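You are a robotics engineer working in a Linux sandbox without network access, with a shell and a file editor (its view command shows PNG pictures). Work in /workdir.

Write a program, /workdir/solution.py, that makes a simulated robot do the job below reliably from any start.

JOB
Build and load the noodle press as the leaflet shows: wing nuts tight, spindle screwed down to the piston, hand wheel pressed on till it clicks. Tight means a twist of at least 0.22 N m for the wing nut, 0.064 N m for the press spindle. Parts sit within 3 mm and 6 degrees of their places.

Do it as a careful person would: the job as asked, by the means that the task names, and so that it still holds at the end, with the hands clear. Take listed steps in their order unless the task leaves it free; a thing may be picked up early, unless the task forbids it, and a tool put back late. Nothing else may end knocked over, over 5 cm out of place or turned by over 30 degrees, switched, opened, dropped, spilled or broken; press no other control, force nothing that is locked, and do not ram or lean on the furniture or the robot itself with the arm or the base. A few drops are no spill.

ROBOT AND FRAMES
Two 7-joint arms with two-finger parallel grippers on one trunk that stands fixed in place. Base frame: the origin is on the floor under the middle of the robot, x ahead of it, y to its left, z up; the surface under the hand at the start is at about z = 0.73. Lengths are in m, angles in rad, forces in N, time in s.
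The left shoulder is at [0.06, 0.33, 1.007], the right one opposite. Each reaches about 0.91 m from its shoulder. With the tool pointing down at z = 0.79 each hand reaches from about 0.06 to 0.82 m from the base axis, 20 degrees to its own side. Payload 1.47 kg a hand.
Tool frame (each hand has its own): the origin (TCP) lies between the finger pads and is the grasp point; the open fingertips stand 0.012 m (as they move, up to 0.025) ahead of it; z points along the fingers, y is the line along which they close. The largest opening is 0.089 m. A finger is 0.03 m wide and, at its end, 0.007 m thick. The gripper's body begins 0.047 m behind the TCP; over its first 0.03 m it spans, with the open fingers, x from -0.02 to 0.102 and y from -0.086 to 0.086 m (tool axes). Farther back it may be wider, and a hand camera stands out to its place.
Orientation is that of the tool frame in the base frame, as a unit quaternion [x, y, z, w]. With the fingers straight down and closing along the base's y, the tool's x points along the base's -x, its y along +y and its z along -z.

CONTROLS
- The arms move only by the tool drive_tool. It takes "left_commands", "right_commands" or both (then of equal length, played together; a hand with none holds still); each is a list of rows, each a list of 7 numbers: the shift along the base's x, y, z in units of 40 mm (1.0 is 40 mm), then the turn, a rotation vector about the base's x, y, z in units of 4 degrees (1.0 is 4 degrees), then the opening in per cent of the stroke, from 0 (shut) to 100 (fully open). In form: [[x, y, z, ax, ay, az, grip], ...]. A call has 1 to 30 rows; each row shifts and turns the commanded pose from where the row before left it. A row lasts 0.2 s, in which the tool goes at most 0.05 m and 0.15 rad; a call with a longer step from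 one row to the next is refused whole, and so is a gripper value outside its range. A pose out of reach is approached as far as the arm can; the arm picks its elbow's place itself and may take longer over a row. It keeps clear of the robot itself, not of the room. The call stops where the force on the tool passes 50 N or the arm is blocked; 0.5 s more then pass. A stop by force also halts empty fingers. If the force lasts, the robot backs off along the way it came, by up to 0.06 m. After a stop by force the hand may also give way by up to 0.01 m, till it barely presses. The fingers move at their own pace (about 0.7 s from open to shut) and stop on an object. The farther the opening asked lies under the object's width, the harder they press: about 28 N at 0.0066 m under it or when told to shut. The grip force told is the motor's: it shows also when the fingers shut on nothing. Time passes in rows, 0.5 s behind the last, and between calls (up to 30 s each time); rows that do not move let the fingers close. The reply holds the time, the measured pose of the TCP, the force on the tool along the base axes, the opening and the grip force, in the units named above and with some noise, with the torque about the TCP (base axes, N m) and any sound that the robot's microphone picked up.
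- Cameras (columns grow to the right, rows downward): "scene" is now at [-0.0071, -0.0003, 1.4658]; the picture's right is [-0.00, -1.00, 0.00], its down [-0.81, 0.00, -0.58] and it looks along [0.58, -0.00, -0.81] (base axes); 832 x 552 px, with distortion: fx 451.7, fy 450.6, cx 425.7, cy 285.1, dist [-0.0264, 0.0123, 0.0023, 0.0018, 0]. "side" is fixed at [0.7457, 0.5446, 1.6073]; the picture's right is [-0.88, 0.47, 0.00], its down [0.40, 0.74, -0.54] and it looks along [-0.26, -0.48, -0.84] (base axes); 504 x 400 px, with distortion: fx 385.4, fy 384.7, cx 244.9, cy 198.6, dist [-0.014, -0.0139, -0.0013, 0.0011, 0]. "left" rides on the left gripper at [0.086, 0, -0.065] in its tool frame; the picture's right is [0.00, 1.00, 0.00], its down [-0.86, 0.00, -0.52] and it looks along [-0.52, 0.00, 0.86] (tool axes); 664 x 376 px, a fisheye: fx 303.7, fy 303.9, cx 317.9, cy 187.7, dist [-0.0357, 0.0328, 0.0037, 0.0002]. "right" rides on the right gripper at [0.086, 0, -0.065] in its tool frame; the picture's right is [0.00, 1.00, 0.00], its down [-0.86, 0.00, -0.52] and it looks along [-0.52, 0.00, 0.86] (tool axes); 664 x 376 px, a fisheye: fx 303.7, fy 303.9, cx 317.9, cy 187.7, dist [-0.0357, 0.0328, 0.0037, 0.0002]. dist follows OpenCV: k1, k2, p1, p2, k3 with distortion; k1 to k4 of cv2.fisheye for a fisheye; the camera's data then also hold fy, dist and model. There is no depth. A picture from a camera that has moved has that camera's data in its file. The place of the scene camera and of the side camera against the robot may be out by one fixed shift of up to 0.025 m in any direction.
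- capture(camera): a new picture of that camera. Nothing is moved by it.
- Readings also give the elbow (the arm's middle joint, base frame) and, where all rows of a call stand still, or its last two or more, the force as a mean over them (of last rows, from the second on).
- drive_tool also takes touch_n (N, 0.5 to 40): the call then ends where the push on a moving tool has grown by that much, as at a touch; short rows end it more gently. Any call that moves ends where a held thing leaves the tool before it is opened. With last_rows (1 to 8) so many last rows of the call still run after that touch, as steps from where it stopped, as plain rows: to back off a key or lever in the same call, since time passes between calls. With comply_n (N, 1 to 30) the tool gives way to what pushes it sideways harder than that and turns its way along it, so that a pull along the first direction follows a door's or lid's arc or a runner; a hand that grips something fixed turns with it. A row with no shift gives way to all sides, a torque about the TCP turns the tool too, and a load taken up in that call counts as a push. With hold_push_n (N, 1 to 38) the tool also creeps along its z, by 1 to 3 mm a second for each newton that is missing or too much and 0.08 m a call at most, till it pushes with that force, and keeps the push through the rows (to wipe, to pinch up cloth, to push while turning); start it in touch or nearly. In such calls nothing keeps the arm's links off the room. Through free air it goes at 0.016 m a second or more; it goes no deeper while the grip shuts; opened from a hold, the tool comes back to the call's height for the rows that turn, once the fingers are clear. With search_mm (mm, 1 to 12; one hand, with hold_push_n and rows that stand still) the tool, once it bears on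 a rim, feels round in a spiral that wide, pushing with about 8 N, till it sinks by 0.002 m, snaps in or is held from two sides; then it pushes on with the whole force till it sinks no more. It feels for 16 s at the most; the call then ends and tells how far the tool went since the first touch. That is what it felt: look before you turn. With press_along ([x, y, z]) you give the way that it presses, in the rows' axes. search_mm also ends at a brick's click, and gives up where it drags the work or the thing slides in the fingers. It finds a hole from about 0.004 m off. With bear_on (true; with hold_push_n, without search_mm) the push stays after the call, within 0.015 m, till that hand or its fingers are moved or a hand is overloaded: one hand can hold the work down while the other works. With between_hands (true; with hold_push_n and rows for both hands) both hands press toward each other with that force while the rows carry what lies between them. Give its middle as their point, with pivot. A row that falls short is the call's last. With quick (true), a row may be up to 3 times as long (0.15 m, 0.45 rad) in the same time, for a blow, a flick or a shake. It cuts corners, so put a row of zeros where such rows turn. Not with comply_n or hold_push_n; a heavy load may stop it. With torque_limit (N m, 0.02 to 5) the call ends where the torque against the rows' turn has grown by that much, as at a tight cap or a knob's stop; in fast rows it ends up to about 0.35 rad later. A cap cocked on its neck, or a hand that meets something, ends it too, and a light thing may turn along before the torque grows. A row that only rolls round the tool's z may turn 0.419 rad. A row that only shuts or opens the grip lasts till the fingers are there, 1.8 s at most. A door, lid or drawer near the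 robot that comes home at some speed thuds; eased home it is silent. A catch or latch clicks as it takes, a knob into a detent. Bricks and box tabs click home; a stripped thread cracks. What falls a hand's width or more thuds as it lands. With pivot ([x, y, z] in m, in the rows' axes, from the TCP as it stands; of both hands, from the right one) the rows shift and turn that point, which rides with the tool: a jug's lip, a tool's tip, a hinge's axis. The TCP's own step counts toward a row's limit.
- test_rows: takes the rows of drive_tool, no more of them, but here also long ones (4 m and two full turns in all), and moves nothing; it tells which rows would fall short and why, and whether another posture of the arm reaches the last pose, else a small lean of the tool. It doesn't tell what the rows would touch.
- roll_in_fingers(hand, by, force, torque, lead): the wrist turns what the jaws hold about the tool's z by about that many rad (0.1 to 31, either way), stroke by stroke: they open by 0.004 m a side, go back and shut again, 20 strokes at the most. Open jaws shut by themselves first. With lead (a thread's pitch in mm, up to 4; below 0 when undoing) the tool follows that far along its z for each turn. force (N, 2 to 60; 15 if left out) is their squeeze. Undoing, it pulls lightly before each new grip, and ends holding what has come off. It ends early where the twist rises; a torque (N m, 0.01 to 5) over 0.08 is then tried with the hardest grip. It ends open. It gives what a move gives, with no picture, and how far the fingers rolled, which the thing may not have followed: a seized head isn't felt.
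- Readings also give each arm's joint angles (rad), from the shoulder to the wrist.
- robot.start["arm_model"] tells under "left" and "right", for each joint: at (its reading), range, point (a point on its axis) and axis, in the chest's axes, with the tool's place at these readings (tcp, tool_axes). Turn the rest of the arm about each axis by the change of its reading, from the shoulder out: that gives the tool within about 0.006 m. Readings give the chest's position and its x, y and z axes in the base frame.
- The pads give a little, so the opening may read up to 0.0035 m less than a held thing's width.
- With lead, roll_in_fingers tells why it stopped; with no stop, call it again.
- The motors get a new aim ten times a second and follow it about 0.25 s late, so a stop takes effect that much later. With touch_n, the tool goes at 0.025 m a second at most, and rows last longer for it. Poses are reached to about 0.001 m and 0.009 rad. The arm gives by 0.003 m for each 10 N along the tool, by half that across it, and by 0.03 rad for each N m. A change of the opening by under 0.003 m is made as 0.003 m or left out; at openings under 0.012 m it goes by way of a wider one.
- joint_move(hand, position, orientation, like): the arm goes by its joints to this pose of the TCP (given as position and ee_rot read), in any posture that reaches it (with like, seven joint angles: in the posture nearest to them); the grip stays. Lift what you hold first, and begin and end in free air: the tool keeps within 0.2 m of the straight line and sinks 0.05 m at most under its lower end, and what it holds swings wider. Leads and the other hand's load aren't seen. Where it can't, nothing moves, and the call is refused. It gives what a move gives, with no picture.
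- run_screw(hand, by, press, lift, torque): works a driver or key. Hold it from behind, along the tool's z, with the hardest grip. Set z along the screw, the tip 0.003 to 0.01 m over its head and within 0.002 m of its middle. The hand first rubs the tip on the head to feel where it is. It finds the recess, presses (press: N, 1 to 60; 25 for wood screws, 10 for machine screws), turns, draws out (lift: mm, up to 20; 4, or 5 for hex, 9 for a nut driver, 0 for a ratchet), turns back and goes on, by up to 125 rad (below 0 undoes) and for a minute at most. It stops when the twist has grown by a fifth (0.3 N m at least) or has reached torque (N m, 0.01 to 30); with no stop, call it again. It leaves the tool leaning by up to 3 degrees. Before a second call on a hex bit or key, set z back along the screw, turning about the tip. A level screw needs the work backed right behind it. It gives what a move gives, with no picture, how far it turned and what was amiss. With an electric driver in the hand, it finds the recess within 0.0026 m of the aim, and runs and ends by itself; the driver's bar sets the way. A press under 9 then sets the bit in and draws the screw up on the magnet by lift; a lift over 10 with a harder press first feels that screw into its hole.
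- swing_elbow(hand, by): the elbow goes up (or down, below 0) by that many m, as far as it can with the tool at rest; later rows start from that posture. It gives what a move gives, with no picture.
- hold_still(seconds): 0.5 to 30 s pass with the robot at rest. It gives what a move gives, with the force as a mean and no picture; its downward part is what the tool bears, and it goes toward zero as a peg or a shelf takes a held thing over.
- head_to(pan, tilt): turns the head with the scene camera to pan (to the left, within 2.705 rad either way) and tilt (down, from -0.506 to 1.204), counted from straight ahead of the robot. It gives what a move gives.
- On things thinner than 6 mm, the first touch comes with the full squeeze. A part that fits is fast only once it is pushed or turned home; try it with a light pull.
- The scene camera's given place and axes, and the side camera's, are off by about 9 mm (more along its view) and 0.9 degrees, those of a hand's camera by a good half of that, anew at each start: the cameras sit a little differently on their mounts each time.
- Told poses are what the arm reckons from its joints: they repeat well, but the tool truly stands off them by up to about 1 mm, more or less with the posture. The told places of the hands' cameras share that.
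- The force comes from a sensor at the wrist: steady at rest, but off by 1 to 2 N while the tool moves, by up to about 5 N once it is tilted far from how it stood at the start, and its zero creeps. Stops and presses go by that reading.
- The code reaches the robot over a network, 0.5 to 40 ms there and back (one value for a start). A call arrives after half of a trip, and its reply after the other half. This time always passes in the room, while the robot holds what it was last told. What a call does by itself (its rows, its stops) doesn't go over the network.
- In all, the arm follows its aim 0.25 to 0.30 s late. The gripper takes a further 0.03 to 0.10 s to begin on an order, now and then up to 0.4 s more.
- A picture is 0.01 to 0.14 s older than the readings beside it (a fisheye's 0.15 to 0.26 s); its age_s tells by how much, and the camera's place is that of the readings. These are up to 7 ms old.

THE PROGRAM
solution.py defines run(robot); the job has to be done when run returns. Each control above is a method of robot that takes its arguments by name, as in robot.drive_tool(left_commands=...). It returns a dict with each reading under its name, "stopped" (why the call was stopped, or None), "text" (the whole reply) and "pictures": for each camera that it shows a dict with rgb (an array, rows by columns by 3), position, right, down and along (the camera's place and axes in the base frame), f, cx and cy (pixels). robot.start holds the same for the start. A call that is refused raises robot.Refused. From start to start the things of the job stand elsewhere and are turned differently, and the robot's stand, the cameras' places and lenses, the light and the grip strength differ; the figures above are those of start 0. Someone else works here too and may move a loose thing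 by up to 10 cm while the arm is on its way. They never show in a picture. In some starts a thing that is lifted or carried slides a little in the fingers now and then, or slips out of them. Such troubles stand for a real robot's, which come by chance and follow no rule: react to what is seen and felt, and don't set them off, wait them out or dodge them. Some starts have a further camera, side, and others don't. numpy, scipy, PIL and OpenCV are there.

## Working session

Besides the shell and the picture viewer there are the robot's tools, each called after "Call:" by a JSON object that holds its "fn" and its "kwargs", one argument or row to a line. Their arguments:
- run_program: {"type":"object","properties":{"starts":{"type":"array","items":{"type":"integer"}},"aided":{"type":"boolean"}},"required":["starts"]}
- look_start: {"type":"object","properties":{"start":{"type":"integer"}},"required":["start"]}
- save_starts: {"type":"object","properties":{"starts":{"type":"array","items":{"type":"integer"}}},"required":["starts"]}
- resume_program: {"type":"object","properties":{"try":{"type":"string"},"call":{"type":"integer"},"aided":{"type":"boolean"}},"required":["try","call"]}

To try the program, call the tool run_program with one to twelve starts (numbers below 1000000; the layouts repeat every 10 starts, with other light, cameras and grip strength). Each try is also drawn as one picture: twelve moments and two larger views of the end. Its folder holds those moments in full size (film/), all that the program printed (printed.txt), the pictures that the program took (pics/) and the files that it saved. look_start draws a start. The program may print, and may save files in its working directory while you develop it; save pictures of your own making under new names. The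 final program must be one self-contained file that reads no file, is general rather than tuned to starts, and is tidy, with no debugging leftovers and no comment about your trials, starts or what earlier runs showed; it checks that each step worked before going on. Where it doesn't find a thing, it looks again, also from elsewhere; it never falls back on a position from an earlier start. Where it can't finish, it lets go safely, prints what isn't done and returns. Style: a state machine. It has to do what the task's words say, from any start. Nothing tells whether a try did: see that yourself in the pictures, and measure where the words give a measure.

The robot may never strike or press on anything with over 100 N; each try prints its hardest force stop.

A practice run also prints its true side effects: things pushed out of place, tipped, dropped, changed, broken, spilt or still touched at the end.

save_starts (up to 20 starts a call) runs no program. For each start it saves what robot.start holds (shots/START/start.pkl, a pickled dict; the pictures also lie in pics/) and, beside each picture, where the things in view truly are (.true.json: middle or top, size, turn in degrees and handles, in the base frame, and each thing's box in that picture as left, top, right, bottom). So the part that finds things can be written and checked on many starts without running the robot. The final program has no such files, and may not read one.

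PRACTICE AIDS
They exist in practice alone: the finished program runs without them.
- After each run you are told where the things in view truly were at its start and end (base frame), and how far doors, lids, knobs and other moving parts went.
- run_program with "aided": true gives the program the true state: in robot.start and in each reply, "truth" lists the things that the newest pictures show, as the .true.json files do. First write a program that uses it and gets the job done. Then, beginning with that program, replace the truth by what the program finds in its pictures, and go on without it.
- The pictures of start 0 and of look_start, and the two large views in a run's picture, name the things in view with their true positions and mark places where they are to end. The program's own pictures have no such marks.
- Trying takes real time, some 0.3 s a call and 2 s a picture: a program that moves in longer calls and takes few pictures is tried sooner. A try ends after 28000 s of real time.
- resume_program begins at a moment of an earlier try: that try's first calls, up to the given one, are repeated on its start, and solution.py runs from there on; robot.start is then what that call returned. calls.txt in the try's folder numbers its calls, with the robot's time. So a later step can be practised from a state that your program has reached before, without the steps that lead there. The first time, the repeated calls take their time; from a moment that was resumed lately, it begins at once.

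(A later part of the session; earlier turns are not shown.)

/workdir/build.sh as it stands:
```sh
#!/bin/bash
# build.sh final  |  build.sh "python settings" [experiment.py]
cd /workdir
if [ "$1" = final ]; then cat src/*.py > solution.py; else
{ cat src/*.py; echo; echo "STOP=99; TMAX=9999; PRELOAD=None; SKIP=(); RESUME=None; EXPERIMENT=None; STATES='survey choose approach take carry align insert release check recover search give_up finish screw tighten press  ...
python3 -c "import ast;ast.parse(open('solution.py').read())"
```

```bash
cd /workdir; cat src/30_* src/40_* src/50_*
```

```text
# ---------------------------------------------------------------- pictures

SHADES = np.float32([[1 / 3, 1 / 3, 1 / 3], [1, -1, 0], [0, 1, -1]])


def sampled(image, pixels):
    flat = pixels.reshape(-1, 2).astype(np.float32)
    padded = np.resize(flat, (-(-len(flat) // 1024), 1024, 2))
    values = cv2.remap(image, padded, None, cv2.INTER_LINEAR, borderMode=cv2.BORDER_REPLICATE)
    return values.reshape(-1, *image.shape[2:])[:len(flat)].reshape(*pixels.shape[:-1], *image.shape[2:]).astype(np.float32)


def tint_against(colours, reference):
    """For each colour: its brightness, red over green and green over blue, as logarithms against the reference's."""
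    return np.log((colours + np.float32(8)) / np.float32(reference + 8)) @ SHADES.T


def as_bytes(*shares):
    return (255 * np.dstack(shares) + 0.5).astype(np.uint8)


def camera_axes(picture):
    return Rotation.from_matrix(np.column_stack([picture["right"], picture["down"], picture["along"]])).as_matrix()


class View:
    """One picture of a hand camera, with the hand's pose and opening when it was taken.
    Wood is the colour in which this camera shows the table."""

    def __init__(self, picture, tool, opening, mount, wood=None):
        self.pose = frame(tool[:3, 3], camera_axes(picture)) @ mount
        self.tool, self.opening, self.wood = tool, opening, wood
        self.focal = np.array([picture["f"], picture["fy"]])
        self.centre = np.array([picture["cx"], picture["cy"]])
        self.lens = np.r_[np.asarray(picture["dist"])[::-1], 1.0]
        self.rgb = np.asarray(picture["rgb"])
        smooth = cv2.GaussianBlur(self.rgb.astype(np.float32), (0, 0), 0.8)
        dx, dy = (cv2.Sobel(smooth, cv2.CV_32F, *order, scale=1 / 8) for order in ((1, 0), (0, 1)))
        tensor = np.dstack([(dx * dx).sum(2), (dx * dy).sum(2), (dy * dy).sum(2), (0.025 * (smooth.mean(2) + 40)) ** 2])
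        self.tensor = (tensor * np.minimum(8, 32000 / (tensor[..., 0] + tensor[..., 2] + 1))[..., None]).round().astype(np.int16)
        self.smooth = smooth.round().astype(np.uint8)
        self.open_sky = self.unmasked()

    @property
    def eye(self):
        return self.pose[:3, 3]

    def colours_over_table(self):
        pixels = self.project(grid(spaced(0.25, 0.78, 0.008), spaced(-0.4, 0.45, 0.008), [TABLE]))
        return sampled(self.smooth, pixels)[self.covers(pixels)]

    def table(self):
        """The colour of the bare table in this picture."""
        colours = self.colours_over_table()
        wooden = (np.abs(tint_against(colours, self.wood)) < (0.7, 0.07, 0.11)).all(1)
        return np.median(colours[wooden], 0) if wooden.sum() > 50 else self.wood

    def tint(self, colours):
        return tint_against(colours, self.table)

    def outline(self, things, wanted=lambda solid: True):
        """1 where the wanted solids of the things lie in the picture."""
        mask = np.zeros(self.rgb.shape[:2], np.uint8)
        for thing in things:
            for solid in filter(wanted, thing.shape.solids):
                pixels = self.project(carry(thing.pose, solid.patches))
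                for spot in pixels.round().astype(np.int32):
                    cv2.fillConvexPoly(mask, cv2.convexHull(spot), 1)
        return cv2.dilate(mask, np.ones((5, 5)))

    def hide(self, thing):
        self.open_sky = self.open_sky * (1 - self.outline([thing]))

    def project(self, points):
        eye, axes, lens, focal, centre = (values.astype(points.dtype) for values in
                                          (self.eye, self.pose[:3, :3], self.lens, self.focal, self.centre))
        local = (points - eye) @ axes
        across = np.hypot(local[..., 0], local[..., 1]) + 1e-12
        angle = np.minimum(np.arctan2(across, local[..., 2]), 1.5)
        return local[..., :2] * (angle * np.polyval(lens, angle * angle) / across)[..., None] * focal + centre

    def rays(self, pixels):
        """Unit directions in the camera's own axes."""
        flat = (pixels - self.centre) / self.focal
        bent = np.linalg.norm(flat, axis=1) + 1e-12
        angle = bent
        for _ in range(8):
            angle = bent / np.polyval(self.lens, angle * angle)
        return np.column_stack([flat * (np.sin(angle) / bent)[:, None], np.cos(angle)])

    def unmasked(self):
        """1 where the picture shows the room, 0 on the fingers and outside the lens's circle."""
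        mask = np.zeros(self.rgb.shape[:2], np.uint8)
        cv2.circle(mask, tuple(int(c) for c in self.centre), int(1.03 * self.focal[0]), 1, -1)
        mask[:2] = mask[-2:] = mask[:, :2] = mask[:, -2:] = 0
        for solid in finger_shape(round(1000 * self.opening)).solids:
            outline = cv2.convexHull(self.project(carry(self.tool, solid.edges()[:, :3])).astype(np.int32))
            cv2.fillConvexPoly(mask, outline, 0)
        return cv2.erode(mask, np.ones((5, 5)))

    def covers(self, pixels):
        return sampled(self.open_sky, pixels) > 0.5

    def nearness(self, points, distance):
        """A weight for each point: 1 up to the distance from the camera, falling quickly beyond."""
        away = points - np.float32(self.eye)
        return np.minimum(distance ** 2 / np.einsum("...i,...i", away, away), 1) ** 2


class Edges:
    """The visible edges of a shape in one view, each with the picture's edges that lie across it."""

    def __init__(self, view, shape, pose, others, reach, held=False):
        local = shape.edges(carry(np.linalg.inv(pose), view.eye))
        points, tangents = carry(pose, local[:, :3]), local[:, 3:] @ pose[:3, :3].T
        pixels = view.project(points)
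        along = view.project(points + 1e-4 * tangents) - pixels
        scale = np.linalg.norm(view.focal) / np.sqrt(2) / np.linalg.norm(points - view.eye, axis=1)
        length = np.linalg.norm(along, axis=1)
        seen = (length > 0.25e-4 * scale) & (view.covers(pixels) | held)
        blockers = [(shape, pose), *others] + [(finger_shape(round(1000 * view.opening)), view.tool)] * held
        for blocker, where in blockers:
            seen[seen] = ~blocker.hides(where, points[seen], view.eye - 0.03 * (view.eye - pose[:3, 3]))
        self.view, self.points, self.pixels, self.scale = view, points[seen], pixels[seen], scale[seen]
        self.normals = along[seen, ::-1] * (1, -1) / length[seen, None]
        moved = np.stack([view.project(self.points + 1e-4 * axis) - self.pixels for axis in np.eye(3)], 1)
        self.slopes = (moved * self.normals[:, None]).sum(2) / 1e-4
        self.offsets, self.weights = self.crossings(int(reach * scale.max()) + 4) if seen.any() else [np.zeros((0, 6))] * 2

    def crossings(self, span):
        """Offsets (pixels) and weights of the six clearest picture edges along each normal."""
        steps = np.arange(-span, span + 1)
        xx, xy, yy, noise = np.moveaxis(
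            sampled(self.view.tensor, self.pixels[:, None] + steps[:, None] * self.normals[:, None]), 2, 0)
        nx, ny = self.normals[:, :1], self.normals[:, 1:]
        energy = np.maximum(xx * nx * nx + 2 * xy * nx * ny + yy * ny * ny, 0)
        clarity = np.maximum(2 * energy - xx - yy, 0) / (xx + yy + 3 * noise)
        before, here, after = (np.sqrt(energy[:, k:len(steps) - 2 + k]) for k in range(3))
        weights = clarity[:, 1:-1] * ((here > before) & (here >= after))
        offsets = steps[1:-1] + np.clip(0.5 * (after - before) / np.maximum(2 * here - before - after, 1e-6), -0.5, 0.5)
        best = np.argsort(-weights, axis=1)[:, :6]
        return np.take_along_axis(offsets, best, 1), np.take_along_axis(weights, best, 1)

    def jacobian(self, origin):
        """How each edge moves across itself, in pixels, as the shape shifts and turns about the origin."""
        return np.hstack([self.slopes, np.cross(self.points - origin, self.slopes)])


def agreement(offsets, weights, moves, blur):
    return weights * np.exp(-0.5 * ((offsets - moves[..., None]) / blur) ** 2)


def aligned(jacobian, offsets, weights, start, stiffness, blurs):
    """The parameters that lay the model's edges on the picture's, by soft matching with a shrinking blur."""
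    step = start
    for blur in blurs:
        match = agreement(offsets, weights, jacobian @ step, blur)
        total = match.sum(1)
        target, trust = (match * offsets).sum(1) / (total + 1e-9), total / (total + 0.15)
        step = np.linalg.solve(jacobian.T @ (jacobian * trust[:, None]) + np.diag(stiffness), jacobian.T @ (trust * target))
    return step


ON_TABLE = np.eye(6)[[0, 1, 5]]
SLIDING = np.eye(6)[:2]
SHIFTING = np.eye(6)[:3]
UPRIGHT = np.eye(6)[[0, 1, 2, 5]]
FREE = np.eye(6)


def fit(shape, pose, views, freedoms, reach, others=(), held=False):
    """The pose, within reach of the given one, whose edges match the views best, and the share that match."""
    score, turning = 0.0, np.abs(freedoms[:, 3:]).sum(1) > 0
    for scan in (reach, 0.0015, 0.0):
        edges = [Edges(view, shape, pose, others, scan, held) for view in views]
        offsets, weights = np.vstack([e.offsets for e in edges]), np.vstack([e.weights for e in edges])
        if len(offsets) < 12:
            return pose, 0.0
        jacobian = np.vstack([e.jacobian(pose[:3, 3]) for e in edges]) @ freedoms.T
        step = np.zeros(len(freedoms))
        if scan > 0.0015:
            pitch = max(0.0007, scan / 8)
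            trials = grid(*[spaced(-scan, scan, pitch)] * 2)
            few = slice(None, None, 1 + len(offsets) // 400)
            blur = max(1.0, 0.6 * pitch * np.concatenate([e.scale for e in edges]).mean())
            trials = np.pad(trials, ((0, 0), (0, len(freedoms) - 2)))
            spread = np.where(turning, scan / shape.radius, scan) / 2
            for narrowing in (1.0, 0.5, 0.25, 0.0) if len(freedoms) > 2 else (0.0,):
                scores = agreement(offsets[few], weights[few], trials @ jacobian[few].T, blur).max(2).mean(1)
                leaders = trials[np.argsort(-scores)[:10]]
                trials = np.vstack([leaders, np.repeat(leaders, 25, 0) + narrowing * spread * noise(250, len(freedoms))])
            step = leaders[0]
        stiffness = np.where(turning, 1 / 0.1 ** 2, 1 / 0.003 ** 2)
        step = aligned(jacobian, offsets, weights, step, stiffness, [2.0] * 4 + [1.4] * 4 + [1.0] * 5 if scan else [0.9] * 5)
        pose = twisted(pose, step @ freedoms)
        score = float(agreement(offsets, weights, jacobian @ step, 1.0).max(1).mean())
    return pose, score


# ---------------------------------------------------------------- how a camera sits on its mount

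def matched_rays(views):
    """For each spot that two views both show: the two views' numbers and their rays toward it."""
    sift = cv2.SIFT_create(contrastThreshold=0.02, enable_precise_upscale=True)
    found = [sift.detectAndCompute(cv2.cvtColor(v.rgb, cv2.COLOR_RGB2GRAY), v.open_sky) for v in views]
    rays = [view.rays(cv2.KeyPoint_convert(spots)) for view, (spots, _) in zip(views, found)]
    pairs = [(i, j, rays[i][best.queryIdx], rays[j][best.trainIdx])
             for i, j in itertools.combinations(range(len(views)), 2)
             for best, second in cv2.BFMatcher().knnMatch(found[i][1], found[j][1], k=2)
             if best.distance < 0.75 * second.distance]
    return [np.array(column) for column in zip(*pairs)]


def mount_error(views):
    """The correction to the camera's pose that makes the rays of its views meet."""
    first, second, first_rays, second_rays = matched_rays(views)
    told = np.array([view.pose for view in views])

    def misses(twist):
        poses = told @ twisted(np.eye(4), twist)
        a = np.einsum("nij,nj->ni", poses[first, :3, :3], first_rays)
        b = np.einsum("nij,nj->ni", poses[second, :3, :3], second_rays)
        between = poses[second, :3, 3] - poses[first, :3, 3]
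        spread = np.sqrt((np.cross(a, between) ** 2 + np.cross(b, between) ** 2).sum(1))
        return views[0].focal[0] * (np.cross(a, b) * between).sum(1) / spread

    twist = np.zeros(6)
    for gate, scale in ((25, 3), (5, 1), (2.5, 0.5)):
        kept = np.abs(misses(twist)) < gate
        twist = least_squares(lambda x: misses(x)[kept], twist, loss="cauchy", f_scale=scale, x_scale=1e-3).x
    return twisted(np.eye(4), twist)


def landmarks(views):
    """The points of the room on which two views agree."""
    first, second, first_rays, second_rays = matched_rays(views)
    poses = np.array([view.pose for view in views])
    a = np.einsum("nij,nj->ni", poses[first, :3, :3], first_rays)
    b = np.einsum("nij,nj->ni", poses[second, :3, :3], second_rays)
    between, normal = poses[second, :3, 3] - poses[first, :3, 3], np.cross(a, b)
    sine = np.linalg.norm(normal, axis=1) + 1e-9
    depth = (np.cross(between, b) * normal).sum(1) / sine ** 2
    good = (np.abs((between * normal).sum(1)) < 0.002 * sine) & (depth > 0) & (sine > 0.17)
    return (poses[first, :3, 3] + depth[:, None] * a)[good]


def find_leaflet(views):
    """The leaflet is the sloping plane that holds the most landmarks."""
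    points = landmarks(views)
    points = points[(points[:, 2] > TABLE + 0.025) & (np.abs(points[:, 1]) < 0.42)]
    samples = points[RANDOM.integers(len(points), size=(300, 3))]
    normals = np.cross(samples[:, 1] - samples[:, 0], samples[:, 2] - samples[:, 0])
    normals /= np.linalg.norm(normals, axis=1, keepdims=True) + 1e-12
    near = np.abs(points @ normals.T - (samples[:, 0] * normals).sum(1)) < 0.002
    points = points[near[:, (near.sum(0) * (np.abs(normals[:, 2]) > 0.2)).argmax()]]
    points = points[cKDTree(points).query(points, 12)[0][:, -1] < 0.025]
    middle = points.mean(0)
    normal = np.linalg.svd(points - middle, full_matrices=False)[2][2]
    normal *= np.sign(normal[0])
    pose = standing(middle[0], middle[1], TABLE, np.degrees(np.arctan2(normal[1], normal[0])))
    across = (points - middle) @ pose[:3, 1]
    foot = (middle[2] - TABLE) * normal[2] / np.linalg.norm(normal[:2])
    return Thing("leaflet", pose @ frame((foot, (across.min() + across.max()) / 2, 0)))


# ---------------------------------------------------------------- finding things

CHART_STEP = 0.0015
WORK_AREA = ((0.19, 0.96), (-0.54, 0.54))
STANDING, LYING, ANY_WAY = (0, 0), (75, 105), (0, 180)


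class Chart:
    """Where the views agree on edges in level planes over an area, and the circles that these edges form."""

    def __init__(self, views, area):
        self.views, self.area = views, area
        self.xs, self.ys = (np.arange(*span, CHART_STEP) for span in area)
        self.planes = {}

    def plane(self, height):
        """Each edge as a complex number: its clearness, at twice the angle of its normal."""
        level = round(height / 0.002)
        if level not in self.planes:
            self.planes[level] = np.vstack([self.strip(self.xs[first:first + 120], level * 0.002)
                                            for first in range(0, len(self.xs), 120)])
        return self.planes[level]

    def strip(self, xs, height):
        points = grid(xs, self.ys, [height]).reshape(len(xs), len(self.ys), 3).astype(np.float32)
        total, weights = 0, 0.05
        for view in self.views:
            pixels = view.project(points)
            flat = sampled(view.smooth, pixels)
            dx, dy = (cv2.Sobel(flat, cv2.CV_32F, *order, scale=1 / 8) for order in ((0, 1), (1, 0)))
            xx, xy, yy = (np.einsum("ijk,ijk->ij", a, b) for a, b in ((dx, dx), (dx, dy), (dy, dy)))
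            noise = (0.025 * (flat.sum(2) / 3 + 40)) ** 2
            weight = view.covers(pixels) * view.nearness(points, 0.25)
            total, weights = total + weight * (xx - yy + 2j * xy) / (xx + yy + 3 * noise), weights + weight
        return total / weights

    def circles(self, tube, floor, count):
        """The likeliest places of the tube's top face."""
        plane = self.plane(floor + tube.high)
        span = int(tube.outer / CHART_STEP) + 3
        offsets = (np.arange(-span, span + 1)[:, None] + 1j * np.arange(-span, span + 1)) * CHART_STEP
        band = sum(np.exp(-0.5 * ((abs(offsets) - r) / (0.5 * CHART_STEP)) ** 2) for r in (tube.outer, tube.inner) if r)
        kernel = band / band.sum() * np.exp(2j * np.angle(offsets))
        response = sum(cv2.filter2D(part(plane), -1, part(kernel)) for part in (np.real, np.imag))
        peaks = np.argwhere(response == cv2.dilate(response, np.ones((9, 9))))
        peaks = peaks[np.argsort(-response[tuple(peaks.T)])[:count]]
        return [np.array([self.xs[i], self.ys[j], floor]) for i, j in peaks]

    def headings(self, shape, place):
        """The shape with its first solid at the place, turned so that its top edges fit best."""
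        poses = [standing(*place, yaw) @ frame(-shape.solids[0].centre) for yaw in np.arange(0, 360, 1.0)]
        edges = shape.fixed_edges[(shape.fixed_edges[:, 5] == 0) & (abs(shape.fixed_edges[:, 2] - EYE) < 0.003)]
        plane = self.plane(place[2] + EYE)

        def likeness(pose):
            i, j = np.round((carry(pose, edges[:, :3])[:, :2] - (self.xs[0], self.ys[0])) / CHART_STEP).astype(int).T
            tangents = edges[:, 3:] @ pose[:2, :3].T @ (1, 1j)
            return -np.real(plane[i.clip(0, len(self.xs) - 1), j.clip(0, len(self.ys) - 1)] * tangents.conj() ** 2).sum()

        return max(poses, key=likeness)


def best_views(views, thing, count=6):
    points = thing.skin[::17]
    seeing = [view for view in views if view.covers(view.project(points)).mean() > 0.15]
    return sorted(seeing, key=lambda view: np.linalg.norm(view.eye - thing.middle))[:count]


def colour_match(thing, views, others=()):
    """How well the thing's main colour is shown where it is thought to be, from 0 to 1."""
    shape, colour = thing.shape, thing.shape.solids[0].colour
    points = thing.skin[shape.colours == colour]
    points = points[::1 + len(points) // 400]
    shown = []
    for view in views:
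        pixels = view.project(points)
        seen = view.covers(pixels)
        for blocker in (thing, *others):
            seen[seen] = ~blocker.shape.hides(blocker.pose, points[seen], view.eye)
        shown.extend(view.tint(sampled(view.smooth, pixels)[seen]))
    return float(likeness(np.median(shown, 0), colour)) if len(shown) > 5 else 0.0


def lines(ring, cup, view):
    """Whether the view shows the ring's colour rather than the cup's where the ring should lie in it."""
    points = ring.skin[ring.shape.skin[:, 2] > ring.shape.high[2] - 0.0005]
    pixels = view.project(points)
    tints = view.tint(sampled(view.smooth, pixels)[view.covers(pixels) & ~cup.shape.hides(cup.pose, points, view.eye)])
    own, other = (likeness(tints, thing.shape.solids[0].colour) for thing in (ring, cup))
    return len(tints) > 10 and (own > other).mean() > 0.38


class Tinge:
    """Where the views show one colour that the known things do not account for."""

    def __init__(self, views, colour, known):
        def alike(solid):
            return likeness(np.array(TINTS[solid.colour][0]), colour) > 0.1

        self.views = views
        self.maps = [as_bytes(likeness(view.tint(view.smooth), colour) * open_sky, open_sky)
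                     for view in views for open_sky in [view.open_sky * (1 - view.outline(known, alike))]]

    def at(self, points):
        points, total = np.float32(points), np.tile(np.float32((0, 0.03)), (len(points), 1))
        for view, shown in zip(self.views, self.maps):
            total += view.nearness(points, 0.3)[:, None] * sampled(shown, view.project(points)) / 255
        return (total[:, 0] / total[:, 1]) ** 2

    def spots(self, area, count):
        """The middles of the clearest small patches of the colour."""
        axes = [np.arange(*span, 0.004) for span in area] + [TABLE + np.array([0.01, 0.025, 0.04])]
        points = grid(*axes).reshape(*map(len, axes), 3)
        tinge = self.at(points.reshape(-1, 3)).reshape(points.shape[:3])
        contrast = cv2.GaussianBlur(tinge, (0, 0), 1.5) - 1.5 * cv2.GaussianBlur(tinge, (0, 0), 8)
        best = contrast.max(2)
        peaks = 1 + np.argwhere((best == cv2.dilate(best, np.ones((11, 11))))[1:-1, 1:-1])
        return [points[i, j, 0] for i, j in peaks[np.argsort(-best[tuple(peaks.T)])[:count]]]

    def pose_near(self, shape, spot, tilts):
        """The pose near the spot, tilted about so far, in which the shape is filled with the colour and the air around it is not."""
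        span, step, upright = shape.radius + 0.03, 0.002, tilts == STANDING
        axes = [np.arange(c - span, c + span, step) for c in spot[:2]] + [np.arange(TABLE - step, TABLE + 0.08, step)]
        volume = self.at(grid(*axes)).reshape(*map(len, axes))
        inside, around = (RANDOM.permutation(points)[:80] - shape.middle for points in (shape.skin, shape.halo))
        probes, signs = np.vstack([0.85 * inside, around]), np.r_[np.ones(len(inside)), -0.6 * np.ones(len(around))]
        free = np.array([0, 0, 1.0]) if upright else np.ones(3)
        turns = Rotation.from_euler("ZYZ", RANDOM.uniform((0, tilts[0], 0), (360, tilts[1], 360), (4000, 3)), degrees=True)
        places = spot + shape.radius / 3 * noise(4000, 3)
        for spread in (0.005, 0.003, 0.002, 0.001, 0.0):
            points = np.float32(probes) @ np.float32(turns.inv().as_matrix())
            resting = TABLE - points[:, :len(inside), 2].min(1) / 0.85
            places[:, 2] = TABLE + shape.middle[2] if upright else np.maximum(places[:, 2], resting)
            points += (places - [axis[0] for axis in axes])[:, None]
            cells = [(points[..., k] / step + 0.5).astype(np.int16).clip(0, len(axes[k]) - 1) for k in range(3)]
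            scores = volume[tuple(cells)] @ signs
            leaders = np.argsort(-scores)[:60]
            kin = np.repeat(leaders, 25)
            turns = Rotation.from_rotvec(spread / shape.radius * 1.5 * free * noise(len(kin), 3)) * turns[kin]
            places = places[kin] + spread * noise(len(kin), 3)
        return frame(places[0], turns[0].as_matrix()) @ frame(-shape.middle)


def fitted(thing, views, known, reach, freedoms=None, least_colour=0.0):
    """The thing at the pose near its own that the views bear out best, with a score for edges and colour together."""
    if freedoms is None:
        freedoms = FREE if tilt_of(thing.pose) > 5 or thing.kind == "spindle" else SLIDING if thing.shape.round else ON_TABLE
    others = [other for other in known if other is not thing and other.kind != "leaflet"]
    views = best_views(views, thing)
    if not views:
        return replace(thing, score=0.0)
    pose, score = fit(thing.shape, thing.pose, views, freedoms, reach, [(other.shape, other.pose) for other in others])
    moved = replace(thing, pose=pose)
    moved.score = score * np.clip(2 * colour_match(moved, views, others), least_colour, 1) ** 0.5
    return moved


def tracked(thing, views, known, reach, freedoms=None):
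    """As fitted, for a thing that is known to be about there: the hand's shadow may have changed its colour."""
    return fitted(thing, views, known, reach, freedoms, least_colour=0.6)


def plausible(thing, known):
    """Whether the thing would rest steadily, without sharing its room with the table or with a known thing."""
    skin = thing.skin
    near = [other for other in known if np.linalg.norm(other.middle - thing.middle) < other.shape.radius + thing.shape.radius]
    borne = np.any([skin[:, 2] < TABLE + 0.0035] + [other.holds(skin, 0.0035) for other in near], 0)
    if not borne.any() or thing.sunk > 0.004:
        return False
    steady = cv2.pointPolygonTest(cv2.convexHull(np.float32(skin[borne, :2])), skin[:, :2].mean(0), True) > -0.005
    return steady and not any(o.holds(skin, -0.0015).mean() > 0.04 or o.holds(skin, 0.001).mean() > 0.4 for o in near)


def by_rims(kind, chart, known):
    """Upright candidates, from the circles of their top faces."""
    shape = SHAPES[kind]
    floors = [TABLE, TABLE + RIB] if kind == "seal" else [TABLE]
    places = [place for floor in floors for place in chart.circles(shape.solids[0], floor, 14 if kind == "base" else 9)]
    poses = [frame(place) if shape.round else chart.headings(shape, place) for place in places]
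    return [fitted(Thing(kind, pose), chart.views, known, 0.003) for pose in poses]


def tipped(thing, views, known):
    """The best of the poses that are found by tipping a lying thing about either of its ends."""
    for height, angle in 2 * list(itertools.product((0.8, 0.3), (-0.7, -0.4, -0.15, 0.15, 0.4, 0.7))):
        level = np.cross(UP, thing.pose[:3, 2]) + 0.05 * noise(3)
        hinge = frame(carry(thing.pose, height * thing.shape.high[2] * UP))
        pose = twisted(hinge, np.r_[0, 0, 0, angle * level / np.linalg.norm(level)]) @ np.linalg.inv(hinge) @ thing.pose
        other = fitted(replace(thing, pose=pose), views, known, 0.005, FREE)
        thing = max(thing, other, key=lambda thing: thing.score + 0.1 * plausible(thing, known))
    return thing


def by_colour(kind, chart, known, tilts):
    """Candidates from patches of the thing's colour."""
    shape, views, upright = SHAPES[kind], chart.views, tilts == STANDING
    tinge = Tinge(views, shape.solids[0].colour, known)
    found = [fitted(Thing(kind, tinge.pose_near(shape, spot, tilts)), views, known, 0.005, None if upright else FREE)
             for spot in tinge.spots(chart.area, 8)]
    return found if upright else [tipped(thing, views, known) for thing in sorted(found, key=lambda thing: -thing.score)[:3]]


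def find(kind, count, chart, known):
    """Up to so many things of the kind in the chart's area, besides the known ones."""
    ways = [by_rims, *(functools.partial(by_colour, tilts=tilts) for tilts in (STANDING, LYING, ANY_WAY))]
    found = []
    for way in ways[{"wing nut": 1, "dough": 1, "spindle": 2}.get(kind, 0):]:
        for thing in sorted(way(kind, chart, known) if len(found) < count else [], key=lambda thing: -thing.score):
            if len(found) < count and thing.score > sure(kind) and plausible(thing, known + found):
                found.append(thing)
    return found


def sure(kind):
    """The score from which a thing counts as seen."""
    return {"dough": 0.25, "wing nut": 0.25, "spindle": 0.28}.get(kind, 0.36)


def find_clutter(views, known):
    """Points on the edges of things that are not part of the job: no view shows them empty, most show an edge."""
    maps = []
    for view in views:
        tint = view.tint(view.smooth)
        bare = np.maximum(likeness(tint, "table"), likeness(tint, "side table")) > 0.15
        empty = np.maximum(cv2.erode(bare.astype(np.uint8), np.ones((5, 5))), view.outline(known))
        edged = view.tensor[..., 0] + view.tensor[..., 2] > 4 * view.tensor[..., 3]
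        maps.append(np.dstack([empty, edged, np.ones_like(empty)]) * view.open_sky[..., None])
    found = []
    for height in TABLE + np.arange(0.008, 0.14, 0.004):
        points = np.float32(grid(spaced(0.28, 0.92, 0.004), spaced(-0.62, 0.62, 0.004), [height]))
        votes = np.zeros((len(points), 2), np.float32)
        for view, shown in zip(views, maps):
            if len(points):
                shown = sampled(shown, view.project(points))
                points, votes = points[shown[:, 0] < 0.5], (votes + shown[:, 1:])[shown[:, 0] < 0.5]
        found.append(points[(votes[:, 1] > 3.5) & (votes[:, 0] > 0.85 * votes[:, 1])])
    return np.vstack(found)
```

```bash
cd /workdir; ./build.sh final; wc -l solution.py; cp solution.py tmp/solution_v031.py; grep -n -i -E "open\(|pickle|truth|debug|trial|start [0-9]" solution.py | head
```

```text
2188 solution.py
578:            trials = grid(*[spaced(-scan, scan, pitch)] * 2)
581:            trials = np.pad(trials, ((0, 0), (0, len(freedoms) - 2)))
584:                scores = agreement(offsets[few], weights[few], trials @ jacobian[few].T, blur).max(2).mean(1)
585:                leaders = trials[np.argsort(-scores)[:10]]
586:                trials = np.vstack([leaders, np.repeat(leaders, 25, 0) + narrowing * spread * noise(250, len(freedoms))])
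```

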